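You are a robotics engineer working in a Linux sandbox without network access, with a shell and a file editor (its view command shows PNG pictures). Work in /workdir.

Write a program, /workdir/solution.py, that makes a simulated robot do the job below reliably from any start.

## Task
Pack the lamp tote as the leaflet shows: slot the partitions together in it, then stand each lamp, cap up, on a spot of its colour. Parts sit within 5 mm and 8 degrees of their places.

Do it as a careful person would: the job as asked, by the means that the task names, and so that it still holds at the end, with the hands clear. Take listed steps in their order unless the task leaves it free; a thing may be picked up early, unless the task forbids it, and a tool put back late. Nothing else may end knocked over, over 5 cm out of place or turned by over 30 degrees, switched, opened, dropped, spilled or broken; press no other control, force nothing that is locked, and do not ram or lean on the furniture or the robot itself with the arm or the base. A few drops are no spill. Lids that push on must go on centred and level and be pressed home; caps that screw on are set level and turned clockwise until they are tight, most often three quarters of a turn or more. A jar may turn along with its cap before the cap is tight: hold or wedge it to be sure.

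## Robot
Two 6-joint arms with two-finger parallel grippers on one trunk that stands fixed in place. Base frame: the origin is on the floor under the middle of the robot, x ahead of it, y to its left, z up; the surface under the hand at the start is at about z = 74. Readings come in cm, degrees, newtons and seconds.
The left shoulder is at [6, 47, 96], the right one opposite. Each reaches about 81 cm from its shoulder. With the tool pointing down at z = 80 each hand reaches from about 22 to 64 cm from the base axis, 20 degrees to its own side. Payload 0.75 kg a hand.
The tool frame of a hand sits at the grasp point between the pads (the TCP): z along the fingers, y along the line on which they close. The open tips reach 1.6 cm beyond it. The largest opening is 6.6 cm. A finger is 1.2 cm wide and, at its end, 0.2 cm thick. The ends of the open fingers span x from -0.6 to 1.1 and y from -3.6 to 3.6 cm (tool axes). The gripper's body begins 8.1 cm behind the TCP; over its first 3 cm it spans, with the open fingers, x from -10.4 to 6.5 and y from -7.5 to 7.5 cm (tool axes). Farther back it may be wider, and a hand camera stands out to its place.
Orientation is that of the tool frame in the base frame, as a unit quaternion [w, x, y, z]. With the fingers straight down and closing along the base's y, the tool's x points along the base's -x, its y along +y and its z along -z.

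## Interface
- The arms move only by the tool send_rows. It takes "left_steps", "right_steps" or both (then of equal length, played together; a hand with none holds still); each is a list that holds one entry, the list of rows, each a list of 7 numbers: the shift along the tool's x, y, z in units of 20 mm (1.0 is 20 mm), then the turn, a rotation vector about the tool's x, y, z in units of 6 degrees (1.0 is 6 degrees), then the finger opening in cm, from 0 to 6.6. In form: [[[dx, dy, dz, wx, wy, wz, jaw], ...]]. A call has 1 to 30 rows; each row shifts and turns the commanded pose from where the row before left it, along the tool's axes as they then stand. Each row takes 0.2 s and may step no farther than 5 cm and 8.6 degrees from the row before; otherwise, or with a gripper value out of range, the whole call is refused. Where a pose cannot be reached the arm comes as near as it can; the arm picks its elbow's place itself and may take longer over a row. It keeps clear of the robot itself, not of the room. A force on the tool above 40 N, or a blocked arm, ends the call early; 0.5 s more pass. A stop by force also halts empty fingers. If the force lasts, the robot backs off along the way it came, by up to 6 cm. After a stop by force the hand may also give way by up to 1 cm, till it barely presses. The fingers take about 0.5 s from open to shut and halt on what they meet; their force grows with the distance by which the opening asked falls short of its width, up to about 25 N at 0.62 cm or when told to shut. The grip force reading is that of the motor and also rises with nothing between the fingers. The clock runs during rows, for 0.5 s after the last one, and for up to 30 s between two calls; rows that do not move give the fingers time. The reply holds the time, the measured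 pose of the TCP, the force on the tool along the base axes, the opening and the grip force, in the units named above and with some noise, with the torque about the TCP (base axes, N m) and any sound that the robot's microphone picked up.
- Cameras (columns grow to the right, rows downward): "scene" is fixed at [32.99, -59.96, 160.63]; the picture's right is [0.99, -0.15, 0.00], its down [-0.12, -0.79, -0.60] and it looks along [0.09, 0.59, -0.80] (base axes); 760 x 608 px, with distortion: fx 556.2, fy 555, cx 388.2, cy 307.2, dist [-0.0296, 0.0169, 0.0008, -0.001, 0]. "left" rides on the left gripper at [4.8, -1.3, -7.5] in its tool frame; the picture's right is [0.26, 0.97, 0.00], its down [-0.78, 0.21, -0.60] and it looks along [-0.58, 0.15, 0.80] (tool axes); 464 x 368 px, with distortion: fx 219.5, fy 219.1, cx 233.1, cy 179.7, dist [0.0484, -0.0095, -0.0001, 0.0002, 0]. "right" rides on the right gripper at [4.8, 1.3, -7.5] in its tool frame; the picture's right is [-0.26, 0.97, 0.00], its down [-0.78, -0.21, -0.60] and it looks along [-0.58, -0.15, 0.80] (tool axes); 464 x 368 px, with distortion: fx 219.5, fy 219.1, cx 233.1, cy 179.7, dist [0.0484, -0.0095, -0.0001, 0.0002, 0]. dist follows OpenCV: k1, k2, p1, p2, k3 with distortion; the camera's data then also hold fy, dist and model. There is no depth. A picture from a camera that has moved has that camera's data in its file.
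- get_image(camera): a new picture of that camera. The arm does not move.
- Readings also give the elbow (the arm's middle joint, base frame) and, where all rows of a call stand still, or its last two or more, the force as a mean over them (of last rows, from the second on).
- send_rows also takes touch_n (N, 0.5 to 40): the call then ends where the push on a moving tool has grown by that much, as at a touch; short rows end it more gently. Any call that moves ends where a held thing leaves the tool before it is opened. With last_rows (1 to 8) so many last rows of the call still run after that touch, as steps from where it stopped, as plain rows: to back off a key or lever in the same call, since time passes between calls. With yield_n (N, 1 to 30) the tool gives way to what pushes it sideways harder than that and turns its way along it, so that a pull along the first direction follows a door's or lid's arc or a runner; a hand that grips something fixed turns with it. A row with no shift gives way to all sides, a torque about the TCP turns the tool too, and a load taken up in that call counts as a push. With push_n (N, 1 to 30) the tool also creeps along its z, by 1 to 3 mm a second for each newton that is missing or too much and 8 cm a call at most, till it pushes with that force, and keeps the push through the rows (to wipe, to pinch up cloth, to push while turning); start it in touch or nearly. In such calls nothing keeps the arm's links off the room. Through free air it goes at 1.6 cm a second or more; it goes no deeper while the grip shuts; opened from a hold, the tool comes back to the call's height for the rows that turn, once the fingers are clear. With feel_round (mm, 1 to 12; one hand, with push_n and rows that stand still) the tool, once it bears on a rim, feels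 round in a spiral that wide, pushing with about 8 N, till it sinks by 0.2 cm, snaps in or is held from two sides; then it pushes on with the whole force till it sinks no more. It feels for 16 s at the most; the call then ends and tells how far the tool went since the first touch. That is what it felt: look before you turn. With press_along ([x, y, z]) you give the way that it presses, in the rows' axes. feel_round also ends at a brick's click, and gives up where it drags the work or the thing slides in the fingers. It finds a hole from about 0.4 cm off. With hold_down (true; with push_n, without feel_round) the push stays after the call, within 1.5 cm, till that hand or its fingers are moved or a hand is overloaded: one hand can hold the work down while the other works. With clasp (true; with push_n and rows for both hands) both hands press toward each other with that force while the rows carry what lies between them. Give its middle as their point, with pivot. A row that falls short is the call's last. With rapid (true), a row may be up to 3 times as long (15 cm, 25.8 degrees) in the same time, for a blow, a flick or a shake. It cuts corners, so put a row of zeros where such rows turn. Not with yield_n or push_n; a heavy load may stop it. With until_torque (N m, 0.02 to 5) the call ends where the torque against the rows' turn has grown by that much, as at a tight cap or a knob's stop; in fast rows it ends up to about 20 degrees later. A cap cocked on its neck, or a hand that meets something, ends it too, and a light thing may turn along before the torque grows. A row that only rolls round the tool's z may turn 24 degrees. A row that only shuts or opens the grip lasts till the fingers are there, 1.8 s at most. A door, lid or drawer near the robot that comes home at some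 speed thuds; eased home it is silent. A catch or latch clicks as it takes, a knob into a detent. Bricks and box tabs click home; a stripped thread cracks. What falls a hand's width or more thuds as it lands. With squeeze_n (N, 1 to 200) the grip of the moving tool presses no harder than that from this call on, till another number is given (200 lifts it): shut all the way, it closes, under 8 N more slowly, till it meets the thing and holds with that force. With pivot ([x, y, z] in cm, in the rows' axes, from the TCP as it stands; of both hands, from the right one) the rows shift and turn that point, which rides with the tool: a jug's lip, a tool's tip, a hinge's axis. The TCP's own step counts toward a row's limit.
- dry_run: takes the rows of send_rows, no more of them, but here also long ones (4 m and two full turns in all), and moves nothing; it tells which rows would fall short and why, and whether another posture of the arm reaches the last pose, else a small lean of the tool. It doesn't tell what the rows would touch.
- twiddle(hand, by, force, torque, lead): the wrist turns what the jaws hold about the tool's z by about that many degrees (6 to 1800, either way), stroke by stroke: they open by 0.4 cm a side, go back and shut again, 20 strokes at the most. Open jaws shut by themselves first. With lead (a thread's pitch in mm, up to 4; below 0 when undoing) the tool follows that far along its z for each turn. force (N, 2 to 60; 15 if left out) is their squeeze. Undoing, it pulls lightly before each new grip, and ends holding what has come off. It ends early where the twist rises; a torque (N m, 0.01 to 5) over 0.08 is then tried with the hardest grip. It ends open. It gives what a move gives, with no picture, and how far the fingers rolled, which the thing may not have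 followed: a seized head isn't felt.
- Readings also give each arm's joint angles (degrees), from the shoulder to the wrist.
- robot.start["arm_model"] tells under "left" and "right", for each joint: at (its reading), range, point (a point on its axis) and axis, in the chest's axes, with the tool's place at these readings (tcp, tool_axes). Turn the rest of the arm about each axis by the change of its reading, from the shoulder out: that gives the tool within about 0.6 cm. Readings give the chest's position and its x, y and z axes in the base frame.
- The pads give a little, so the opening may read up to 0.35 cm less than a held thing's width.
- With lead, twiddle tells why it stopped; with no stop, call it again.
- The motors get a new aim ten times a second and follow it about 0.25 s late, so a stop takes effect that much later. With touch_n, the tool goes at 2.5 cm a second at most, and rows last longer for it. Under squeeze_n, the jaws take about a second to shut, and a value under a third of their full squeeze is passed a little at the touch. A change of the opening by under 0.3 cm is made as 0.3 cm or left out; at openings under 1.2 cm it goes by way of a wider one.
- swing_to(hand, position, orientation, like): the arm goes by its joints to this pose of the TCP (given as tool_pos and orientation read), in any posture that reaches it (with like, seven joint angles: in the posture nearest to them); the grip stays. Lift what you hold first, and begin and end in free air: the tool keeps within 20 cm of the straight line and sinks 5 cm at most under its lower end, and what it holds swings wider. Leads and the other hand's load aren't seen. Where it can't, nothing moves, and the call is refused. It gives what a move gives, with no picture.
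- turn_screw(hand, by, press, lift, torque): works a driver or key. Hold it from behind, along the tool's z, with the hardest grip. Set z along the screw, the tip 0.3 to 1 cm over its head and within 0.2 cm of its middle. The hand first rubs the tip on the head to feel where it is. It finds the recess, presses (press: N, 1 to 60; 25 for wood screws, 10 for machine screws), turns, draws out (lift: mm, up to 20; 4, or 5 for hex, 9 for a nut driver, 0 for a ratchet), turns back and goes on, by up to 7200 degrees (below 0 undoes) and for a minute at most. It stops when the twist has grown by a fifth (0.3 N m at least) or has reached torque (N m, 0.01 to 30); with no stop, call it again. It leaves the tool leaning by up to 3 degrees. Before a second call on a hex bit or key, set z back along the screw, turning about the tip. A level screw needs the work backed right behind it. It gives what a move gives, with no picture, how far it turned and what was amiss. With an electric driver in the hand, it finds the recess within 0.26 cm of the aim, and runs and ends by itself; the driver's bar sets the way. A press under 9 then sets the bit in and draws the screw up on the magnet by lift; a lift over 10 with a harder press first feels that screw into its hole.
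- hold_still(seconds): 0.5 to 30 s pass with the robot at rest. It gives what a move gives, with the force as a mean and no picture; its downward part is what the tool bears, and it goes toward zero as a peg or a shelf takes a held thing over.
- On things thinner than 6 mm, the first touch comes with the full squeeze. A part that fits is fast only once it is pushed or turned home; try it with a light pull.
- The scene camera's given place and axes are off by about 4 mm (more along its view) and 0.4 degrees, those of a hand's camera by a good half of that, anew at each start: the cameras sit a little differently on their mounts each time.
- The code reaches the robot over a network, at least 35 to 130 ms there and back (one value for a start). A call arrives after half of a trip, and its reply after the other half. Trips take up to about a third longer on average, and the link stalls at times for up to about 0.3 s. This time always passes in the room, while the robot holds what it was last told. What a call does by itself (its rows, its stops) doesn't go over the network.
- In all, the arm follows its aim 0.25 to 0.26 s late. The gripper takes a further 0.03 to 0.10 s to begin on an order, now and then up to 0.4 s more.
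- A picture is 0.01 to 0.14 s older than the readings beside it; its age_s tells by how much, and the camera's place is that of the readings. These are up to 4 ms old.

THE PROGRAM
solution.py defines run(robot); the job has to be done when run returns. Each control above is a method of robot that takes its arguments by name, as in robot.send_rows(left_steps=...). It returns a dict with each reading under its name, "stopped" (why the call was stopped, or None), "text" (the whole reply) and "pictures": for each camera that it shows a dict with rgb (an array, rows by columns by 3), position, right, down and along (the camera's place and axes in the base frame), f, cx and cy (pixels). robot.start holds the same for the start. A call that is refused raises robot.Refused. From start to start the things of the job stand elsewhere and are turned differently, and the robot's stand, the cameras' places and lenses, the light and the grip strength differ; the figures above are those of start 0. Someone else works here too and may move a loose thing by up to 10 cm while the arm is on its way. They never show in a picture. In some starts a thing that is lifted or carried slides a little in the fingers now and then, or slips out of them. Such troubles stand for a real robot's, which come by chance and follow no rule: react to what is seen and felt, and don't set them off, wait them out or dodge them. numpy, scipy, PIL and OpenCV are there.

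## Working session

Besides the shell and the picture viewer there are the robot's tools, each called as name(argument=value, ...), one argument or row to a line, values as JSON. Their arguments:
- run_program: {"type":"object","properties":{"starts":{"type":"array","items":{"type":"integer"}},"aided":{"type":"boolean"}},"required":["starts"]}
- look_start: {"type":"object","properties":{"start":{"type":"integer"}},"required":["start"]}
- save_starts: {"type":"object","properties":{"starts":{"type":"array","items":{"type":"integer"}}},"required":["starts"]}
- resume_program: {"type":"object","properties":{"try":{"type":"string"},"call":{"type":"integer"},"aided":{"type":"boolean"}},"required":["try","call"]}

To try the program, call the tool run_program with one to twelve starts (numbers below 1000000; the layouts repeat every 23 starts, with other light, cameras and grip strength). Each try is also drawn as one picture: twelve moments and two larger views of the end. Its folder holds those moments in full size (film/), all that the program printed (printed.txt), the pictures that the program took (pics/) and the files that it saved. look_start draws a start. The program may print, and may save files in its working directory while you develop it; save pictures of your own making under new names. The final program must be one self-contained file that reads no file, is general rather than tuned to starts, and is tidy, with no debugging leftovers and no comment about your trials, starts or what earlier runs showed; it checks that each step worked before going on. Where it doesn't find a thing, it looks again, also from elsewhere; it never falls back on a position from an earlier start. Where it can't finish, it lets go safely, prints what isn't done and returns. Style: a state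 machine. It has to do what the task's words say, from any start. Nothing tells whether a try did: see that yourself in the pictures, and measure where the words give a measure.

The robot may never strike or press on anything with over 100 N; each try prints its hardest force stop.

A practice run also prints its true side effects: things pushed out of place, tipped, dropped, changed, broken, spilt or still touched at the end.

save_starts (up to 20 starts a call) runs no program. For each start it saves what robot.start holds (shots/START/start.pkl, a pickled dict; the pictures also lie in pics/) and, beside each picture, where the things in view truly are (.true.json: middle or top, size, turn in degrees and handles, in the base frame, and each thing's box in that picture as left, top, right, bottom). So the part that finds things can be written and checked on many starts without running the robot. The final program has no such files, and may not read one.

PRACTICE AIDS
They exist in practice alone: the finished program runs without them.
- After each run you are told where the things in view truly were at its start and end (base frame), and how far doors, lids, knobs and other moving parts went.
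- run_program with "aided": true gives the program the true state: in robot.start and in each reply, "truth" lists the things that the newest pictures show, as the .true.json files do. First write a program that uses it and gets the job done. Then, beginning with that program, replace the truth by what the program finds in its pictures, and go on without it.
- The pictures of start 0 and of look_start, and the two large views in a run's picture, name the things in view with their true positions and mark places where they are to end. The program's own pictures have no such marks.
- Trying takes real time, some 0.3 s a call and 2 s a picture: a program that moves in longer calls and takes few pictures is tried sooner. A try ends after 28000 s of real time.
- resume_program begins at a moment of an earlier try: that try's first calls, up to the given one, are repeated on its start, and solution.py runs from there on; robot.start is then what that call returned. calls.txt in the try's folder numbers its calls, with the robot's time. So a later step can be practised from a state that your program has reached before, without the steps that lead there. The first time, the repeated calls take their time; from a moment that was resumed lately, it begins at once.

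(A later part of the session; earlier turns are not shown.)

```bash
cd /workdir; ls; ls src dev tmp runs; wc -l src/*.py; cat src/a_math.py src/b_kin.py
```

```text
dev
pics
runs
shots
solution.py
src
start0
tmp
dev:
base.py
build.py
cam0.py
e1.py
e2.py
e3.py
kin.py
lib.py
mont.py
p1.py
p2.py

runs:
003_start0
004_start0
004_start10
004_start17
005_start2
006_start0
007_start0

src:
a_math.py
b_kin.py
c_view.py
d_shapes.py
e_rig.py
f_space.py
g_arm.py
h_cell.py
i_eyes.py

tmp:
C.pkl
C1.pkl
D.pkl
OUT.pkl
a.png
b.png
c.png
cal0.py
cal1.py
dims.py
fing.py
fitarm.py
lay.py
m0.png
m1.png
poses6.pkl
reach.py
servo.py
servo2.py
spots0.py
t.py
   95 src/a_math.py
   85 src/b_kin.py
  310 src/c_view.py
  244 src/d_shapes.py
   87 src/e_rig.py
   58 src/f_space.py
  114 src/g_arm.py
  177 src/h_cell.py
   44 src/i_eyes.py
 1214 total
"""Pack the lamp tote: long partition, four short partitions, then the ten lamps.

The arms are soft and read their own pose some degrees off, so the program first calibrates them
on the tote's spots, finds every part by fitting its shape to the hand cameras' pictures, and
servoes each move with the joints' friction taken up.  Lengths are in cm, angles in radians.
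"""
import itertools

import cv2
import numpy as np
from scipy.interpolate import PchipInterpolator
from scipy.spatial.distance import cdist
from scipy.spatial.transform import Rotation

DEG = np.pi / 180
UP = np.array([0.0, 0.0, 1.0])
TABLE_Z = 74.0


# ---------------------------------------------------------------- poses

def unit(v):
    v = np.asarray(v, float)
    return v / np.maximum(np.linalg.norm(v, axis=-1, keepdims=True), 1e-12)


def rot(v):
    return cv2.Rodrigues(np.asarray(v, float))[0]


def rotvec(R):
    return Rotation.from_matrix(R).as_rotvec()


def pose(R=None, p=(0, 0, 0)):
    T = np.eye(4)
    if R is not None:
        T[:3, :3] = R
    T[:3, 3] = p
    return T


def inv(T):
    return pose(T[:3, :3].T, -T[:3, :3].T @ T[:3, 3])


def apply(T, P):
    return np.asarray(P, float) @ T[:3, :3].T + T[:3, 3]


def flat_pose(x, y, yaw, z=TABLE_Z):
    return pose(rot([0, 0, yaw]), [x, y, z])


def flat_of(T):
    return np.array([T[0, 3], T[1, 3], np.arctan2(T[1, 0], T[0, 0])])


def shifted(T, d):
    return pose(T[:3, :3], T[:3, 3] + d)


def twisted(T, x):
    """T turned by x[:3] about its own origin and shifted by x[3:], both along the outer axes."""
    return pose(rot(x[:3]) @ T[:3, :3], T[:3, 3] + x[3:])


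def twist_between(A, B):
    """The x for which twisted(A, x) is B."""
    return np.r_[rotvec(B[:3, :3] @ A[:3, :3].T), B[:3, 3] - A[:3, 3]]


def spread(turn, shift):
    """Covariance of a twist from standard deviations in degrees and cm."""
    return np.diag(np.r_[np.ones(3) * turn * DEG, np.ones(3) * shift] ** 2)


def wrap(a):
    return (a + np.pi) % (2 * np.pi) - np.pi


def heading(a):
    return np.array([np.cos(a), np.sin(a), 0.0])


def tool_axes(azimuth, tilt, flipped=False):
    """Fingers leaning by tilt toward azimuth, jaws level; the camera trails unless flipped."""
    R = rot([0, 0, azimuth]) @ rot([0, -tilt, 0])
    return R @ np.diag([1.0, -1, -1] if flipped else [-1.0, 1, -1])


def grid(*axes):
    return np.stack(np.meshgrid(*axes, indexing='ij'), -1).reshape(-1, len(axes)).astype(float)


# ---------------------------------------------------------------- kinematics

JOINTS = [0, 1, 3, 4, 5, 6]
LINK_TO_TOOL = np.array([[0.0, 0, 1], [0, 1, 0], [-1, 0, 0]])


def turn_x(a):
    c, s = np.cos(a), np.sin(a)
    return np.array([[1, 0, 0], [0, c, -s], [0, s, c]])


def turn_y(a):
    c, s = np.cos(a), np.sin(a)
    return np.array([[c, 0, s], [0, 1, 0], [-s, 0, c]])


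def turn_z(a):
    c, s = np.cos(a), np.sin(a)
    return np.array([[c, -s, 0], [s, c, 0], [0, 0, 1]])


class Chain:
    """Geometry of one arm: waist, shoulder, elbow and a three-axis wrist."""

    def __init__(self, start, side):
        model = start['arm_model'][side]
        points = np.array(model['point'])
        at = np.array(model['at'])[JOINTS] * DEG
        self.mirror = np.sign(model['axis'][0][2])
        self.shoulder = points[1] + np.round(start['chest position'])
        upper = points[3] - points[1]
        self.upper = np.linalg.norm(upper)
        self.fore = np.linalg.norm(points[5] - points[3])
        self.hand = np.linalg.norm(model['tcp'] - points[5])
        self.crank = np.arctan2(upper @ heading(self.mirror * at[0]), upper[2]) - at[1]
        self.low, self.high = np.array(model['range'])[JOINTS].T * DEG

    def frames(self, q):
        """Tool pose, elbow, wrist and the six joint axes."""
        base = turn_z(self.mirror * q[0])
        lean = q[1] + self.crank
        elbow = self.shoulder + self.upper * base @ [np.sin(lean), 0, np.cos(lean)]
        fore = base @ turn_y(q[1] + q[2] - np.pi / 2)
        wrist = elbow + self.fore * fore[:, 0]
        link = fore @ turn_x(self.mirror * q[3]) @ turn_y(q[4])
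        R = link @ turn_x(self.mirror * q[5]) @ LINK_TO_TOOL
        axes = np.array([self.mirror * UP, base[:, 1], base[:, 1], self.mirror * fore[:, 0],
                         link[:, 1], self.mirror * link[:, 0]])
        return pose(R, wrist + self.hand * link[:, 0]), elbow, wrist, axes

    def fk(self, q):
        return self.frames(q)[0]

    def jacobian(self, q):
        T, elbow, wrist, axes = self.frames(q)
        pivots = np.array([self.shoulder, self.shoulder, elbow, wrist, wrist, wrist])
        return np.vstack([axes.T, np.cross(axes, T[:3, 3] - pivots).T])

    def ik(self, T):
        """Joint angles with the elbow up and the wrist bent down, or None beyond reach."""
        w = T[:3, 3] - self.hand * T[:3, 2] - self.shoulder
        d = np.linalg.norm(w)
        c = (d * d - self.upper ** 2 - self.fore ** 2) / (2 * self.upper * self.fore)
        if abs(c) >= 1:
            return None
        bend, waist = np.arccos(c), np.arctan2(w[1], w[0])
        lean = np.arctan2(np.hypot(w[0], w[1]), w[2]) - np.arctan2(
            self.fore * np.sin(bend), self.upper + self.fore * c)
        q1, q2 = lean - self.crank, bend + self.crank
        M = (turn_z(waist) @ turn_y(q1 + q2 - np.pi / 2)).T @ T[:3, :3] @ LINK_TO_TOOL.T
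        return np.array([self.mirror * waist, q1, q2, self.mirror * np.arctan2(M[1, 0], -M[2, 0]),
                         np.arccos(np.clip(M[0, 0], -1, 1)),
                         self.mirror * np.arctan2(M[0, 1], M[0, 2])])

    def read(self, reply, side):
        """Joint angles, sharpened by the finer reading of the tool's place."""
        q = np.array(reply[side + '_joint angles'])[JOINTS] * DEG
        w, x, y, z = reply[side + '_orientation']
        T = pose(Rotation.from_quat([x, y, z, w]).as_matrix(), reply[side + '_tool_pos'])
        weight = 1 / np.r_[[0.04 * DEG] * 3, [0.01] * 3]
        A = np.vstack([self.jacobian(q) * weight[:, None], np.eye(6) / (0.04 * DEG)])
        b = np.r_[twist_between(self.fk(q), T) * weight, np.zeros(6)]
        return q + np.linalg.lstsq(A, b, rcond=None)[0]
```

```bash
cd /workdir; cat src/c_view.py src/d_shapes.py
```

```text
# ---------------------------------------------------------------- pictures

COLOURS = ['red', 'yellow', 'green', 'blue', 'white']
MAT_RGB = np.array([93.0, 116.0, 99.0])
# Weights on red, green and blue for the contrasts that outlines are looked for in.
BRIGHT = np.array([1.0, 1.0, 1.0]) / 3
NOT_MAT = np.array([1.0, -2.0, 1.0])
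BROWN = np.array([1.0, -0.3, -0.7])
PAINT = np.array([[0.6, -0.5, -0.1], [0.4, 0.2, -0.6], [-0.7, 0.9, -0.2], [-0.4, -0.3, 0.7],
                  [0.9, -1.0, 0.7]])
# A finger as two convex pieces: tool x, distance from the pad, tool z.
FINGER = [np.array([[0.55, 0, 1.6], [-0.55, 0, 1.6], [0.55, 0.22, 1.6], [-0.55, 0.22, 1.6],
                    [1.5, 0.4, -3.9], [2.0, 2.4, -5.7], [-2.9, 0.5, -5.8], [-2.9, 2.4, -5.8]]),
          np.array([[x, y, z] for y in (0.4, 2.4) for x, z in
                    ((1.4, -3.7), (2.5, -4.4), (2.95, -5.1), (2.9, -5.8), (2.0, -6.9), (-2.0, -6.9))])]


def ramp(x, a, b):
    return np.clip((x - a) / (b - a), 0, 1)


class View:
    """A picture, balanced on the green mat, with its lens and the camera's pose T."""

    def __init__(self, picture, gain=None):
        self.K = np.array([[picture['f'], 0, picture['cx']],
                           [0, picture.get('fy', picture['f']), picture['cy']], [0, 0, 1.0]])
        self.dist = np.array(picture.get('dist', np.zeros(5)), float)
        u, _, v = np.linalg.svd(np.array([picture['right'], picture['down'], picture['along']]).T)
        self.T = pose(u @ v, picture['position'])
        rgb = cv2.GaussianBlur(np.asarray(picture['rgb'], np.float32)[..., :3], (0, 0), 0.7)
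        self.size = np.array(rgb.shape[1::-1])
        log = np.log(rgb + 4)
        green = log[..., 1] - (log[..., 0] + log[..., 2]) / 2
        mat = (green > 0.11) & (green < 0.33) & (abs(log[..., 0] - log[..., 2]) < 0.3) & (rgb[..., 1] > 55)
        if mat.mean() > 0.04:
            gain = MAT_RGB / np.median(rgb[mat], axis=0)
        self.gain = np.ones(3) if gain is None else gain
        self.rgb = rgb * self.gain.astype(np.float32)
        self.blocked = np.zeros(rgb.shape[:2], np.uint8)
        self.doubt = spread(0.5, 0.5)
        self._kinds = None

    def project(self, P):
        """Pixels of world points; points behind or far beside the lens fall outside the picture."""
        c = (np.asarray(P, float) - self.T[:3, 3]) @ self.T[:3, :3]
        z = np.maximum(c[..., 2], 1e-3)
        x, y = c[..., 0] / z, c[..., 1] / z
        r = np.minimum(x * x + y * y, 2.5)
        k1, k2, p1, p2, k3 = self.dist[:5]
        g = 1 + r * (k1 + r * (k2 + r * k3))
        uv = np.stack([self.K[0, 0] * (x * g + p2 * r) + self.K[0, 2],
                       self.K[1, 1] * (y * g + p1 * r) + self.K[1, 2]], -1)
        near = r < 2.5
        uv[..., 0] += near * self.K[0, 0] * 2 * x * (p1 * y + p2 * x)
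        uv[..., 1] += near * self.K[1, 1] * 2 * y * (p1 * y + p2 * x)
        return np.clip(uv, -2e4, 2e4)

    def on_level(self, uv, z):
        """Where the rays of these pixels meet the level z."""
        n = cv2.undistortPoints(np.asarray(uv, float).reshape(-1, 1, 2), self.K, self.dist)[:, 0]
        d = np.c_[n, np.ones(len(n))] @ self.T[:3, :3].T
        return self.T[:3, 3] + d * ((z - self.T[2, 3]) / np.minimum(d[:, 2], -1e-3))[:, None]

    def lookup(self, image, uv):
        """The image's values at these pixels and whether each is in the picture and unblocked."""
        ij = np.rint(uv).astype(int)
        inside = (ij >= 2).all(-1) & (ij < self.size - 2).all(-1)
        i, j = np.clip(ij[..., 0], 0, self.size[0] - 1), np.clip(ij[..., 1], 0, self.size[1] - 1)
        return image[j, i], inside & (self.blocked[j, i] == 0)

    def sees(self, P):
        return self.lookup(self.blocked, self.project(P))[1]

    def block(self, corners, margin=3):
        """Mask out the picture of a convex body."""
        pairs = np.array(list(itertools.combinations(range(len(corners)), 2)))
        t = np.linspace(0, 1, 6)[:, None, None]
        P = (corners[pairs[:, 0]] * t + corners[pairs[:, 1]] * (1 - t)).reshape(-1, 3)
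        P = P[(P - self.T[:3, 3]) @ self.T[:3, 2] > 0.5]
        if len(P) > 2:
            hull = cv2.convexHull(np.rint(self.project(P)).astype(np.int32))
            cv2.fillConvexPoly(self.blocked, hull, 1)
            cv2.polylines(self.blocked, [hull], True, 1, 2 * margin)

    def block_balls(self, balls):
        local = (balls[:, :3] - self.T[:3, 3]) @ self.T[:3, :3]
        for c, uv, r in zip(local, self.project(balls[:, :3]), balls[:, 3]):
            if c[2] > 0.5 * np.linalg.norm(c) and c[2] > r:
                size = self.K[0, 0] * r * np.linalg.norm(c) / c[2] ** 2
                cv2.circle(self.blocked, tuple(np.rint(uv).astype(int).tolist()), int(size) + 2, 1, -1)

    def block_fingers(self, tool, jaw, margin=4):
        for side in (-1, 1):
            for piece in FINGER:
                self.block(apply(tool, (piece + [0, jaw / 2, 0]) * [1, side, 1]), margin)

    def kind(self, name):
        """How surely each pixel shows a paint colour, the mat, card or plain grey (0 to 1)."""
        if self._kinds is None:
            rgb = cv2.GaussianBlur(self.rgb, (0, 0), 0.7)
            log = np.log(rgb + 4)
            u, v = log[..., 0] - log[..., 1], log[..., 2] - log[..., 1]
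            top, green = rgb.max(-1), -(u + v) / 2
            lit = ramp(top, 22, 36)
            plain = ramp(green, 0.14, 0.08) * ramp(abs(u - v), 0.42, 0.3)
            self._kinds = {
                'red': ramp(u, 0.5, 0.75) * ramp(u + v, 0.1, 0.35) * lit,
                'yellow': ramp(-v - 2 * u, 0.2, 0.5) * ramp(u, -0.15, -0.03) * ramp(v, -0.6, -0.8) * lit,
                'green': ramp(u, -0.4, -0.6) * ramp(v, -0.2, -0.4) * lit,
                'blue': ramp(v - u, 0.45, 0.7) * ramp(v, 0.12, 0.28) * lit,
                'white': plain * ramp(top, 70, 105),
                'plain': plain,
                'mat': ramp(green, 0.08, 0.14) * ramp(green, 0.5, 0.36) * ramp(u, -0.03, -0.1)
                * ramp(v, 0.12, 0.02) * lit,
                'card': ramp(u - v, 0.3, 0.48) * ramp(u, 0.04, 0.13) * ramp(u + v, 0.25, 0.05)
                * ramp(-v - 2 * u, 0.65, 0.4) * lit}
        return self._kinds[name]


def propose(views, marks, places, count, apart, level=TABLE_Z):
    """The places (x, y, yaw) at which a body's marks best show their kinds, with their scores."""
    c, s = np.cos(places[:, 2:]), np.sin(places[:, 2:])
    total, seen = np.zeros(len(places)), np.zeros(len(places))
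    for kind, M in marks:
        P = np.stack([places[:, :1] + c * M[:, 0] - s * M[:, 1], places[:, 1:2] + s * M[:, 0] + c * M[:, 1],
                      np.broadcast_to(level + M[:, 2], (len(places), len(M)))], -1).astype(np.float32)
        for view in views:
            value, ok = view.lookup(view.kind(kind), view.project(P))
            total += (value * ok).sum(1)
            seen += ok.sum(1)
    score = total / (seen + 0.3 * sum(len(M) for _, M in marks))
    found = []
    while len(found) < count and score.max() > 0:
        k = score.argmax()
        found.append((flat_pose(*places[k], level), score[k]))
        score[(np.linalg.norm(places[:, :2] - places[k, :2], axis=1) < apart)
              & (abs(wrap(places[:, 2] - places[k, 2])) < 0.5)] = 0
    return found


# ---------------------------------------------------------------- fitting outlines

class Outline:
    """Sample points of a body's edges, in its own frame.

    Each has a tangent, a direction toward the side on which its contrast is higher, that
    contrast, and how far off (in pixels) such an edge is expected to be read.
    """

    def __init__(self):
        self.rows = []

    def points(self, P, tangent, inward, contrast, noise=0.5):
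        P = np.atleast_2d(P)
        parts = [np.broadcast_to(x, P.shape) for x in (P, tangent, inward, contrast)]
        self.rows.append(np.hstack(parts + [np.full((len(P), 1), noise)]))

    def line(self, a, b, inward, contrast, noise=0.5, step=0.5):
        a, b = np.array(a, float), np.array(b, float)
        n = max(1, int(np.linalg.norm(b - a) / step))
        self.points(a + (b - a) * ((np.arange(n) + 0.5) / n)[:, None], unit(b - a), inward, contrast, noise)

    def table(self):
        return np.vstack(self.rows) if self.rows else np.zeros((0, 13))


def box(T, low, high):
    return T, np.array(low, float), np.array(high, float)


def hidden(eye, P, boxes):
    """Which points one of the boxes hides from the eye."""
    out = np.zeros(len(P), bool)
    for T, low, high in boxes:
        Ti = inv(T)
        e = apply(Ti, eye)
        d = apply(Ti, P) - e
        d[abs(d) < 1e-9] = 1e-9
        a, b = (low + 0.02 - e) / d, (high - 0.02 - e) / d
        enter, leave = np.minimum(a, b).max(1), np.maximum(a, b).min(1)
        out |= (enter < leave) & (leave > 0) & (enter < 1)
    return out


class Probe:
    """A body's outline laid over a view, with the edge strength along each sample's normal."""

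    STEP = 0.5

    def __init__(self, view, shape, T, boxes, reach):
        eye = view.T[:3, 3]
        S = shape.outline(apply(inv(T), eye)).table()
        P = apply(T, S[:, :3])
        keep = view.sees(P) & ~hidden(eye, P, list(boxes) + ([] if shape.round else shape.boxes(T)))
        S, P = S[keep], P[keep]
        uv = view.project(P)
        along = unit(view.project(P + 0.02 * S[:, 3:6] @ T[:3, :3].T) - uv)
        normal = along[:, ::-1] * [1, -1]
        inward = view.project(P + 0.02 * S[:, 6:9] @ T[:3, :3].T) - uv
        normal *= np.where((normal * inward).sum(1) < 0, -1, 1)[:, None]
        gradient = np.stack([((view.project(P + 0.01 * e) - uv) * normal).sum(1) / 0.01 for e in np.eye(3)], 1)
        self.J = np.hstack([np.cross(P - T[:3, 3], gradient), gradient])
        self.noise, self.uv, self.normal, self.samples, self.n = S[:, 12], uv, normal, S, len(S)
        self.s = np.arange(-reach - 1, reach + 1.01, self.STEP)
        self.strength = np.zeros((self.n, len(self.s)))
        if self.n:
            offsets = np.r_[self.s[0] - self.STEP, self.s, self.s[-1] + self.STEP]
            Q = (uv[:, None] + normal[:, None] * offsets[:, None])
            profile = sum(cv2.remap(view.rgb, (Q + t * along[:, None]).astype(np.float32), None,
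                                    cv2.INTER_LINEAR, borderMode=cv2.BORDER_REPLICATE)
                          for t in (-1.2, 0, 1.2)) / 3
            value = (profile * S[:, None, 9:12]).sum(-1)
            level = profile[:, 1:-1].mean(-1) + 25
            self.strength = (value[:, 2:] - value[:, :-2]) / level * view.lookup(view.blocked, Q[:, 1:-1])[1]

    def scores(self, twists, blur):
        """Mean edge evidence with the body moved by each twist."""
        evidence = ramp(self.strength, 0.015, 0.06).astype(np.float32)
        evidence = cv2.GaussianBlur(evidence, (0, 1), blur / self.STEP, sigmaY=0.01)
        k = np.rint((twists @ self.J.T - self.s[0]) / self.STEP).astype(int)
        ok = (k >= 0) & (k < len(self.s))
        return (evidence[np.arange(self.n), np.clip(k, 0, len(self.s) - 1)] * ok).mean(1)

    def matches(self, width):
        """Offset of the likeliest edge on each normal, and how clear it is (0 to 1)."""
        D = self.strength
        peak = (D[:, 1:-1] >= D[:, :-2]) & (D[:, 1:-1] > D[:, 2:]) & (D[:, 1:-1] > 0.018)
        merit = peak * np.minimum(D[:, 1:-1], 0.1) * np.exp(-0.5 * (self.s[1:-1] / width) ** 2)
        k, i = merit.argmax(1) + 1, np.arange(self.n)
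        a, b, c = D[i, k - 1], D[i, k], D[i, k + 1]
        fine = np.clip(0.5 * (a - c) / np.minimum(a - 2 * b + c, -1e-9), -0.5, 0.5)
        return self.s[k] + fine * self.STEP, (merit.max(1) > 0) * ramp(b, 0.01, 0.05)


class Fit:
    """The pose T of a body that best lays its outline on the edges in some views.

    cov is the doubt of the first guess as a twist.  With private set, each camera may also be off
    by its view's doubt.  share is the part of the outline in sight that found its edge.
    """

    CORRELATED = 8.0

    def __init__(self, views, shape, guess, cov, boxes=(), private=False, search=True):
        self.views, self.shape, self.boxes, self.guess = views, shape, boxes, guess
        self.cov = cov + 1e-10 * np.eye(6)
        self.private = private
        self.x = np.zeros(6 + 6 * len(views))
        self.prior = np.zeros((len(self.x), len(self.x)))
        self.prior[:6, :6] = np.linalg.inv(self.cov)
        for k, view in enumerate(views):
            lever = np.eye(6)
            lever[3:, :3] = np.cross(guess[:3, 3] - view.T[:3, 3], np.eye(3))
            doubt = lever @ view.doubt @ lever.T if private else np.zeros((6, 6))
            self.prior[6 + 6 * k:12 + 6 * k, 6 + 6 * k:12 + 6 * k] = np.linalg.inv(doubt + 1e-12 * np.eye(6))
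        if search:
            self.search()
        for width in (2.5, 1.8, 1.3, 1.1):
            self.refine(width)
        self.T = twisted(guess, self.x[:6])
        self.surprise = float(np.sqrt(self.x @ self.prior @ self.x))

    def seen_pose(self, k):
        return twisted(self.guess, self.x[:6] + self.x[6 + 6 * k:12 + 6 * k])

    def probes(self, reach):
        return [Probe(v, self.shape, self.seen_pose(k), self.boxes, reach) for k, v in enumerate(self.views)]

    def search(self):
        """Narrow a cloud of twists drawn from the doubt down to the best supported one."""
        probes = [p for p in self.probes(14) if p.n]
        if not probes:
            return
        total = sum(p.n for p in probes)
        pixels = max(np.sqrt(np.median(((p.J @ self.cov) * p.J).sum(1))) for p in probes)
        rng = np.random.default_rng(0)
        root = np.linalg.cholesky(self.cov)
        cloud = np.vstack([np.zeros(6), rng.normal(size=(900, 6)) * 1.3])
        for scale in (0.45, 0.25, 0.14, 0.08):
            blur = float(np.clip(pixels * scale, 0.6, 3.0))
            score = sum(p.scores(cloud @ root.T, blur) * p.n for p in probes) / total
            best = cloud[np.argsort(0.003 * (cloud ** 2).sum(1) - score)[:25]]
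            cloud = np.vstack([best, np.repeat(best, 16, 0) + rng.normal(size=(400, 6)) * scale])
        self.x[:6] = root @ best[0]

    def refine(self, width):
        probes = self.probes(2.5 * width)
        J, found, clear, noise = np.zeros((0, len(self.x))), [], [], []
        for k, probe in enumerate(probes):
            rows = np.zeros((probe.n, len(self.x)))
            rows[:, :6] = rows[:, 6 + 6 * k:12 + 6 * k] = probe.J
            offset, weight = probe.matches(width)
            J, found = np.vstack([J, rows]), np.r_[found, offset]
            clear, noise = np.r_[clear, weight], np.r_[noise, probe.noise]
        step = np.zeros(len(self.x))
        for _ in range(5):
            miss = found - J @ step
            weight = clear / (1 + (miss / (0.5 * width)) ** 2) ** 2 / noise ** 2 / self.CORRELATED
            data = J.T @ (J * weight[:, None])
            step = np.linalg.solve(data + self.prior, J.T @ (weight * found) - self.prior @ self.x)
        self.x = self.x + step
        hits = (clear > 0.2) & (abs(found - J @ step) < np.maximum(1.0, 0.08 * np.linalg.norm(J[:, 3:6], axis=1)))
        self.hits, self.seen = int(hits.sum()), len(hits)
        self.share = self.hits / max(self.seen, 1)
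        self.info = data[:6, :6]
        self.pull = J[:, :6].T @ (weight * (found - J @ step))
        self.doubt = np.linalg.inv(data + self.prior)[:6, :6]


# ---------------------------------------------------------------- shapes

PITCH = 5.7


class Tote:
    """Origin under its middle, x along its length toward the white spots."""

    round, name = False, 'tote'
    HALF = np.array([14.55, 6.0])
    HEIGHT, WALL, FLOOR, SPOT = 5.4, 0.38, 0.46, 1.39

    def spot(self, colour, row):
        return np.array([(colour - 2) * PITCH, row * PITCH / 2, self.FLOOR])

    def marks(self):
        return [(name, np.array([self.spot(k, row) + d for row in (-1, 1) for d in ([-0.6, 0, 0], [0.6, 0, 0])]))
                for k, name in enumerate(COLOURS)]

    def sides(self):
        for axis, sign in itertools.product((0, 1), (-1, 1)):
            yield np.eye(3)[axis] * sign, np.eye(3)[1 - axis], self.HALF[axis], self.HALF[1 - axis]

    def boxes(self, T):
        walls = []
        for out, along, far, half in self.sides():
            a, b = out * (far - self.WALL) - along * half, out * far + along * half + UP * self.HEIGHT
            walls.append(box(T, np.minimum(a, b), np.maximum(a, b)))
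        return walls

    def outline(self, eye):
        edges = Outline()
        top = UP * self.HEIGHT
        for out, along, far, half in self.sides():
            a, b = out * far - along * (half - 0.5), out * far + along * (half - 0.5)
            facing = (eye @ out - far) / np.linalg.norm(eye - out * far - along * (eye @ along))
            if facing > 0.12:
                edges.line(a + top, b + top, -out, BRIGHT, 0.6)
                edges.line(a, b, UP, NOT_MAT, 1.0)
            elif facing < 0.02:
                edges.line(a + top, b + top, -out, NOT_MAT)
            if facing < -0.1:
                edges.line(a + top - out * self.WALL, b + top - out * self.WALL, out, BRIGHT, 0.6)
        for corner in grid((-1, 1), (-1, 1)):
            beyond = eye[:2] * corner - self.HALF
            if beyond.max() > 0.5 and beyond.min() < 0:
                foot = np.r_[corner * self.HALF, 0]
                edges.line(foot + 0.8 * UP, foot + top - 0.4 * UP, np.r_[-corner, 0], NOT_MAT, 0.6)
        ring = np.array([heading(a) for a in np.arange(20) * np.pi / 10])
        for colour, row in itertools.product(range(5), (-1, 1)):
            edges.points(self.spot(colour, row) + self.SPOT * ring, np.cross(UP, ring), -ring,
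                         BRIGHT if COLOURS[colour] == 'white' else PAINT[colour], 0.3)
        return edges


class Plate:
    """A partition.  Origin in the middle of its lower edge, x along it."""

    round = False
    HALF_THICK, HEIGHT = 0.15, 5.0

    def __init__(self, name, length, slots, slots_up):
        self.name, self.half, self.slots = name, length / 2, slots if slots_up else []
        rim = [(-self.half, 0), (self.half, 0), (self.half, 4.2), (self.half - 0.35, 5)]
        for s in sorted(slots, reverse=True):
            rim += [(s + 0.58, 5), (s + 0.22, 4.2), (s + 0.22, 2.5), (s - 0.22, 2.5), (s - 0.22, 4.2), (s - 0.58, 5)]
        rim += [(0.35 - self.half, 5), (-self.half, 4.2)]
        self.rim = np.array([[x, 0, z] for x, z in rim] if slots_up else [[x, 0, 5 - z] for x, z in rim[::-1]], float)

    def boxes(self, T):
        return [box(T, (-self.half, -self.HALF_THICK, 0), (self.half, self.HALF_THICK, self.HEIGHT))]

    def balls(self):
        along = np.linspace(0.4 - self.half, self.half - 0.4, int(self.half * 1.5))
        return grid(along, [0], [0.4, 2.5, 4.6], [0.4])

    def marks(self):
        return [('card', grid(np.linspace(0.7 - self.half, self.half - 0.7, 7), [0], [1.7, 4.0]))]

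    def outline(self, eye):
        edges = Outline()
        across = np.array([0.0, 1, 0])
        for a, b in zip(self.rim, np.roll(self.rim, -1, 0)):
            out = unit(np.cross(across, b - a))
            in_slot = abs(a[0]) < self.half - 1 and min(a[2], b[2]) > 0.5 and max(a[2], b[2]) < 4.5
            if in_slot and abs(eye[0] - a[0]) > 0.5 * abs(eye[1]):
                continue
            for side in (-1, 1):
                if (eye[1] * side > self.HALF_THICK) != (out @ (eye - a) > 0):
                    face = across * side * self.HALF_THICK
                    edges.line(a + face, b + face, -out - across * side, BROWN, 0.8 if in_slot else 0.4, 0.35)
        return edges


class Holder:
    """The wooden foot in which partitions stand at first, with those that are still in it."""

    round = False
    BASE, TOP = 0.8, 2.2

    def __init__(self, name, half, seats, plate):
        self.name, self.half, self.plate = name, np.array(half), plate
        self.seats = [pose(None, [0, y, self.BASE]) for y in seats]

    def boxes(self, T):
        rails = [box(T @ seat, (1 - self.half[0], y - 0.3, 0), (self.half[0] - 1, y + 0.3, self.TOP - self.BASE))
                 for seat in self.seats for y in (-0.52, 0.52)]
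        return rails + [box(T, np.r_[-self.half, 0], np.r_[self.half, self.BASE])]

    def marks(self):
        inner, outer = self.half - 0.7, self.half + 1.2
        corners = grid((-1, 1), (-1, 1))
        return [('card', np.c_[grid((-1, 0, 1), (-1, 0, 1)) * inner, np.full(9, self.BASE)]),
                ('mat', np.c_[corners * outer, np.zeros(4)])]

    def outline(self, eye):
        edges = Outline()
        for axis, sign in itertools.product((0, 1), (-1, 1)):
            out, along = np.eye(3)[axis] * sign, np.eye(3)[1 - axis] * (self.half[1 - axis] - 0.3)
            facing = eye @ out > self.half[axis]
            middle = out * self.half[axis] + UP * (0 if facing else self.BASE)
            edges.line(middle - along, middle + along, UP if facing else -out, BROWN, 0.9 if facing else 0.4)
        return edges


class Group:
    """Several bodies, each with its pose in a common frame, seen as one."""

    round = False

    def __init__(self, members):
        self.members = members

    def boxes(self, T):
        return [b for shape, local in self.members for b in shape.boxes(T @ local)]

    def marks(self):
        return [(kind, apply(local, M)) for shape, local in self.members for kind, M in shape.marks()]

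    def outline(self, eye):
        edges = Outline()
        for shape, local in self.members:
            S = shape.outline(apply(inv(local), eye)).table()
            edges.rows.append(np.hstack([apply(local, S[:, :3]), S[:, 3:6] @ local[:3, :3].T,
                                         S[:, 6:9] @ local[:3, :3].T, S[:, 9:]]))
        return edges


class Lamp:
    """Origin in the middle of its face, z toward the cap."""

    round = True
    GLASS = np.array([[0, 1.9], [0.15, 2.2], [0.5, 2.43], [1.0, 2.5], [1.6, 2.43], [2.5, 2.15], [4.8, 1.4]])
    CAP, NECK, SHOULDER, HEIGHT, SEAL = 1.3, 4.85, 7.0, 7.7, 1.1

    def __init__(self, colour):
        self.colour, self.name = colour, COLOURS[colour] + ' lamp'
        self.z = np.r_[np.linspace(0, 1.6, 160, endpoint=False), np.linspace(1.6, 4.8, 160)]
        profile = PchipInterpolator(*self.GLASS.T)
        self.r, self.slope = profile(self.z), profile(self.z, 1)

    def boxes(self, T):
        return [box(T, (-r, -r, a), (r, r, b)) for a, b, r in
                ((0, 2.3, 2.5), (2.3, 3.6, 2.15), (3.6, self.NECK, 1.7), (self.NECK, self.HEIGHT, self.CAP))]

    def balls(self):
        ring = [np.r_[1.45 * heading(a)[:2], 1.05, 1.05] for a in np.arange(10) * np.pi / 5]
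        return np.array(ring + [[0, 0, 3.2, 2.0], [0, 0, 6.3, 1.4]])

    def marks(self):
        return [(COLOURS[self.colour], np.array([[1.7, 0, 1], [-1.7, 0, 1], [0, 1.7, 1], [0, -1.7, 1], [0, 0, 2.5]])),
                ('plain', np.array([[0, 0, 6.0], [0, 0, 7.2]]))]

    def outline(self, eye):
        edges = Outline()
        far = max(np.hypot(eye[0], eye[1]), 1e-3)
        toward = np.array([eye[0], eye[1], 0]) / far if far > 1e-3 else heading(0)
        aside = np.cross(UP, toward)

        def around(cosine, side):
            return np.outer(cosine, toward) + np.outer(side * np.sqrt(1 - cosine ** 2), aside)

        paint = PAINT[self.colour]
        grazing = (self.r + self.slope * (eye[2] - self.z)) / far
        fine = np.interp(np.linspace(-1, 1, 60), grazing[::-1], self.z[::-1])
        z = np.unique(np.r_[fine, self.z[abs(grazing) < 1]])
        cosine = np.clip(np.interp(z, self.z, grazing), -1, 1)
        for side in (-1, 1):
            radial = around(cosine, side)
            P = radial * np.interp(z, self.z, self.r)[:, None] + np.outer(z, UP)
            way = np.r_[0, np.cumsum(np.linalg.norm(np.diff(P, axis=0), axis=1))]
            k = np.unique(np.searchsorted(way, np.arange(0.15, way[-1], 0.3)))
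            normal = unit(radial[k] - np.outer(np.interp(z[k], self.z, self.slope), UP))
            behind = np.linalg.norm(np.cross(unit(eye - P[k]), UP * 6.2 - P[k]), axis=1) < self.CAP + 0.25
            free = ~behind | (z[k] > 4) & (eye[2] - 6 < far)
            if free.any():
                edges.points(P[k][free], unit(np.cross(normal, eye - P[k]))[free], -normal[free], paint, 0.4)
            if far > max(3.0, 0.5 * abs(eye[2] - 6)):
                flank = around(np.array([self.CAP / far]), side)[0]
                edges.line(self.CAP * flank + 5.6 * UP, self.CAP * flank + self.SHOULDER * UP, -flank, NOT_MAT, 0.7, 0.3)
        ring = np.array([heading(a) for a in np.arange(20) * np.pi / 10])
        if eye[2] > self.SHOULDER + 0.25 * far:
            seen = ring[ring @ toward * far > -1.2 * (eye[2] - self.SHOULDER)]
            edges.points(self.SEAL * seen + self.SHOULDER * UP, np.cross(UP, seen), seen, BRIGHT, 0.6)
        front = ring[ring @ toward * far > max(0.5 * far, 3)]
        if len(front) and COLOURS[self.colour] != 'white':
            edges.points(self.CAP * front + self.NECK * UP, np.cross(UP, front), front - UP, paint, 0.6)
        return edges


class Leaflet:
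    """The leaning board.  Origin in the middle of its lower edge, x away from the robot."""

    round, name = False, 'leaflet'
    HALF, LENGTH = 21.05, 30.3
    BOARD = pose(turn_y(30 * DEG), [0, 0, 0.3])

    def boxes(self, T):
        return [box(T @ self.BOARD, (0, -self.HALF, 0), (0.5, self.HALF, self.LENGTH)),
                box(T, (0, -self.HALF, 0), (20, self.HALF, 0.3))]

    def marks(self):
        along = np.linspace(-19, 19, 9)
        border = np.vstack([grid([0], along, [0.8]), grid([0], (-20, 20), (4, 8, 14, 20)), grid([0], along[1::2], [24])])
        return [('white', apply(self.BOARD, border)),
                ('mat', np.vstack([grid([-1.8], along, [0]), grid((1, 4), (-23, 23), [0])]))]

    def outline(self, eye):
        edges = Outline()
        a, b = apply(self.BOARD, grid([0], (-self.HALF, self.HALF), [0]))
        edges.line(a, b, self.BOARD[:3, 2], BRIGHT, 1.0, 1.0)
        for foot in (a, b):
            if (eye[1] - foot[1]) * foot[1] < 0:
                edges.line(foot, foot + 7 * self.BOARD[:3, 2], -foot * [0, 1, 0], BRIGHT, 1.0)
        return edges


TOTE, LEAFLET = Tote(), Leaflet()
LONG = Plate('long partition', 28.0, [PITCH * (k - 1.5) for k in range(4)], True)
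SHORT = Plate('short partition', 11.0, [0.0], False)
HOLDERS = [Holder('narrow holder', (9, 2.5), [0], LONG), Holder('wide holder', (5, 8), [-6, -2, 2, 6], SHORT)]
LAMPS = [Lamp(k) for k in range(len(COLOURS))]
```

```bash
cd /workdir; cat src/e_rig.py src/f_space.py src/g_arm.py
```

```text
# ---------------------------------------------------------------- calibration

SIDES = ('left', 'right')


class Rig:
    """Kalman estimate of each arm's joint offsets and camera seat, and of the tote's place."""

    MISFIT = spread(0.15, 0.04)

    def __init__(self, start):
        self.chains = {side: Chain(start, side) for side in SIDES}
        self.seats = {side: inv(chain.fk(chain.read(start, side))) @ View(start['pictures'][side]).T
                      for side, chain in self.chains.items()}
        arm = np.r_[np.array([1.0, 0.5, 0.5, 2.5, 2.5, 2.5, 0.2, 0.2, 0.2]) * DEG, 0.2, 0.2, 0.2]
        self.x = np.zeros(27)
        self.P = np.diag(np.r_[arm, arm, 1, 1, 1] ** 2)

    def own(self, side):
        return self.x[:12] if side == 'left' else self.x[12:24]

    def tool(self, side, q):
        return self.chains[side].fk(q + self.own(side)[:6])

    def motors(self, side, T):
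        q = self.chains[side].ik(T)
        return None if q is None else q - self.own(side)[:6]

    def seat(self, side):
        return twisted(self.seats[side], self.own(side)[6:])

    def camera(self, side, q):
        return self.tool(side, q) @ self.seat(side)

    def motors_of(self, side, camera, near):
        """The motor angles, close to near, at which the camera's place reads as given."""
        chain, T, q = self.chains[side], camera @ inv(self.seats[side]), near
        weight = 1 / np.r_[[0.02 * DEG] * 3, [0.01] * 3]
        for _ in range(2):
            A = np.vstack([chain.jacobian(q) * weight[:, None], np.eye(6) / (0.5 * DEG)])
            b = np.r_[twist_between(chain.fk(q), T) * weight, (near - q) / (0.5 * DEG)]
            q = q + np.linalg.lstsq(A, b, rcond=None)[0]
        return q

    @property
    def tote(self):
        return flat_pose(*self.x[24:])

    def put_tote(self, T, shift=3.0, turn=10.0):
        self.x[24:] = flat_of(T)
        self.P[24:], self.P[:, 24:] = 0, 0
        self.loosen_tote(shift, turn)

    def loosen_tote(self, shift, turn):
        self.P[24:, 24:] += np.diag(np.array([shift, shift, turn * DEG]) ** 2)

    def slopes(self, function):
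        """How the pose that function gives twists with each estimated number."""
        here, H = function(), np.zeros((6, len(self.x)))
        for k in range(len(self.x)):
            self.x[k] += 1e-5
            H[:, k] = twist_between(here, function()) / 1e-5
            self.x[k] -= 1e-5
        return H

    def doubt(self, function):
        H = self.slopes(function)
        return H @ self.P @ H.T + self.MISFIT

    def tote_in(self, view):
        """Where the tote is expected, in the frame in which the view was placed."""
        return view.T @ inv(self.camera(view.side, view.q)) @ self.tote

    def learn(self, function, fit):
        """Take in a fit of the pose that function predicts."""
        soften = np.linalg.inv(np.eye(6) + fit.info @ self.MISFIT)
        info, pull = soften @ fit.info, soften @ fit.pull
        before, prior = self.x.copy(), np.linalg.inv(self.P)
        for _ in range(3):
            H = self.slopes(function)
            total = prior + H.T @ info @ H
            self.x += np.linalg.solve(total, H.T @ (pull - info @ twist_between(fit.T, function()))
                                      - prior @ (self.x - before))
        P = np.linalg.inv(total)
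        self.P = (P + P.T) / 2


# ---------------------------------------------------------------- room to move

def hand_balls(jaw):
    """Balls (x, y, z, radius) that cover the gripper, in the tool's frame."""
    balls = []
    for z in (1.3, 0.7, 0.0, -0.9, -2.0, -3.3, -4.8):
        r = max(0.25, 0.1 + 0.15 * (1.6 - z))
        for x, side in itertools.product((0.55 + 0.17 * (1.6 - z) - r / 2, -0.55 - 0.33 * (1.6 - z) + r / 2), (-1, 1)):
            balls.append([x, side * (jaw / 2 + r - 0.04 * (1.6 - z) * (z > 0)), z, r])
    balls += [[x, side * (jaw / 2 + 1.1), -6.4, 1.7] for x in (-1.5, 1.5) for side in (-1, 1)]
    balls += [[x, y, -9.6, 2.0] for x in (-1.1, 1.1) for y in (-6.2, -3.1, 0, 3.1, 6.2)]
    balls += [[5.0, y, -8.6, 1.4] for y in (-1.3, 1.3)]
    balls += [[-9.2, y, -12.4, 3.1] for y in (-1, 1)]
    balls += [[-5.0, 0, -13, 2.5], [0, 0, -13.5, 4.4], [0, 0, -17, 4.4], [0, 0, -21, 4.4]]
    return np.array(balls)


def moved_balls(T, balls):
    return np.c_[apply(T, balls[:, :3]), balls[:, 3]]


def arm_balls(chain, T, q, hand):
    """The hand's balls at the tool pose T, followed by those of the two long links."""
    _, elbow, wrist, _ = chain.frames(q)
    t = np.linspace(0, 1, 7)[:-1, None]
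    links = np.vstack([elbow + (wrist - elbow) * t, chain.shoulder + (elbow - chain.shoulder) * t])
    return np.vstack([moved_balls(T, hand), np.c_[links, np.full(len(links), 5.0)]])


class Space:
    """Obstacles: the table up to a level, boxes, upright-in-their-frame posts, and balls."""

    def __init__(self, level, boxes=(), posts=(), balls=()):
        solids = list(boxes) + list(posts)
        self.level, self.balls = level, np.reshape(balls, (-1, 4))
        self.round = np.arange(len(solids)) >= len(boxes)
        self.axes = np.reshape([T[:3, :3] for T, _, _ in solids], (-1, 3, 3))
        self.middle = np.reshape([apply(T, (low + high) / 2) for T, low, high in solids], (-1, 3))
        self.half = np.reshape([(high - low) / 2 for _, low, high in solids], (-1, 3))

    def gaps(self, balls, limit=5.0):
        """Each ball's distance from the nearest obstacle, up to the limit."""
        P, r = balls[:, :3], balls[:, 3]
        gap = np.minimum(P[:, 2] - self.level - r, limit)
        extent = np.einsum('mij,mj->mi', abs(self.axes), self.half) + limit
        close = (abs(P[:, None] - self.middle) < extent + r[:, None, None]).all(-1)
        i, m = np.nonzero(close)
        local = abs(np.einsum('nj,njk->nk', P[i] - self.middle[m], self.axes[m]))
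        post = self.round[m]
        local[post, 0], local[post, 1] = np.hypot(local[post, 0], local[post, 1]), 0
        beyond = local - self.half[m]
        distance = np.linalg.norm(np.maximum(beyond, 0), axis=1) + np.minimum(beyond.max(1), 0)
        np.minimum.at(gap, i, distance - r[i])
        if len(self.balls):
            gap = np.minimum(gap, (cdist(P, self.balls[:, :3]) - self.balls[:, 3]).min(1) - r)
        return gap


# ---------------------------------------------------------------- arms

class Trouble(Exception):
    """A step did not work out as planned."""


class Arm:
    """One arm, steered in joint space.

    Each joint trails its command by its load and by a friction that changes sides with the
    direction of travel.  Both are added to the commands, and what is left is learned from the
    readings.
    """

    ROW_SHIFT, ROW_TURN = 4.6, 8.0 * DEG

    def __init__(self, robot, rig, side):
        self.robot, self.rig, self.side, self.chain = robot, rig, side, rig.chains[side]
        self.take_readings(robot.start)
        self.order = None
        self.lean = np.zeros(6)
        self.trim = np.zeros((2, 6))
        self.jaw = self.width
        self.load = self.hold = None

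    def take_readings(self, reply):
        self.q = self.chain.read(reply, self.side)
        self.width = reply[self.side + '_gripper_width']
        self.stopped = reply.get('stopped')

    @property
    def T(self):
        return self.rig.tool(self.side, self.q)

    def trail(self, q, lean):
        """How far the commands must lie from q, with each joint last moved toward lean (-1 to 1)."""
        T, elbow, wrist, axes = self.chain.frames(q)
        hand = wrist + 10 * T[:3, 2] - T[:3, 0]
        level = np.cross(axes, UP)
        upper = (0.8 * elbow + 0.8 * wrist + hand - 2.6 * self.chain.shoulder) @ level[1] / 100
        fore = (0.8 * wrist + hand - 1.8 * elbow) @ level[2] / 50
        roll, pitch = level[3:5] @ (hand - wrist) / 10
        sag = np.array([0, -1.4 * upper, -0.35 * fore, -0.4 * roll, -0.33 * pitch, 0])
        friction = np.array([0.16, 0.42 + 0.78 * abs(upper), 0.62, 0.22, 0.35, 0.35])
        trim = (self.trim[0] * (1 - lean) + self.trim[1] * (1 + lean)) / 2
        return (sag + friction * lean) * DEG + trim

    def sync(self):
        """Give an outright command, so that later rows count from a known pose."""
        order = self.q + self.trail(self.q, np.zeros(6))
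        T = self.chain.fk(order)
        x, y, z, w = Rotation.from_matrix(T[:3, :3]).as_quat().tolist()
        self.take_readings(self.robot.swing_to(hand=self.side, position=T[:3, 3].tolist(),
                                               orientation=[w, x, y, z]))
        self.order, self.lean = order, np.zeros(6)

    def rows(self, a, b):
        """Rows that take the command from the joint angles a to b."""
        A, B = self.chain.fk(a), self.chain.fk(b)
        step = inv(A) @ B
        turn = rotvec(step[:3, :3])
        if np.linalg.norm(step[:3, 3]) > self.ROW_SHIFT or np.linalg.norm(turn) > self.ROW_TURN:
            return self.rows(a, (a + b) / 2) + self.rows((a + b) / 2, b)
        return [np.r_[step[:3, 3] / 2, turn / (6 * DEG), self.jaw].tolist()]

    def send(self, rows, **options):
        for k in range(0, len(rows), 30):
            self.take_readings(self.robot.send_rows(**{self.side + '_steps': [rows[k:k + 30]]}, **options))
            if self.stopped:
                self.order = None
                return False
        return True

    def follow(self, path, learn=True):
        """Pass through these motor angles, one row each; tell whether nothing stopped the arm."""
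        if self.order is None:
            self.sync()
        rows, last, start = [], self.q, self.q
        for q in path:
            lean = np.clip(self.lean + (q - last) / (0.02 * DEG), -1, 1)
            order = q + self.trail(q, lean)
            rows += self.rows(self.order, order)
            self.order, self.lean, last = order, lean, q
        if not self.send(rows):
            return False
        miss = last - self.q
        if learn and abs(miss).max() < 1.5 * DEG:
            moved = abs(self.q - start) > 0.02 * DEG
            for j in np.flatnonzero((abs(self.lean) == 1) & (moved | (miss * self.lean > 0))):
                self.trim[int(self.lean[j] > 0), j] += miss[j]
        return True

    def error(self, T):
        return twist_between(self.T, T)

    def settle(self, T, within=0.06, tries=6):
        """Close in on the tool pose T in free air."""
        q = self.rig.motors(self.side, T)
        for _ in range(tries):
            error = self.error(T)
            if np.linalg.norm(error[3:]) < within and np.linalg.norm(error[:3]) < within * 4 * DEG:
                break
            J = self.chain.jacobian(q)
            matters = np.linalg.norm(J[3:], axis=0) + 14
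            if not self.follow([np.where(abs(q - self.q) * matters > within / 3, q, self.q)]):
                break

    def grip(self, jaw, squeeze=200):
        if self.order is None:
            self.sync()
        self.jaw = jaw
        self.send([[0, 0, 0, 0, 0, 0, jaw]] * 2, squeeze_n=squeeze)
```

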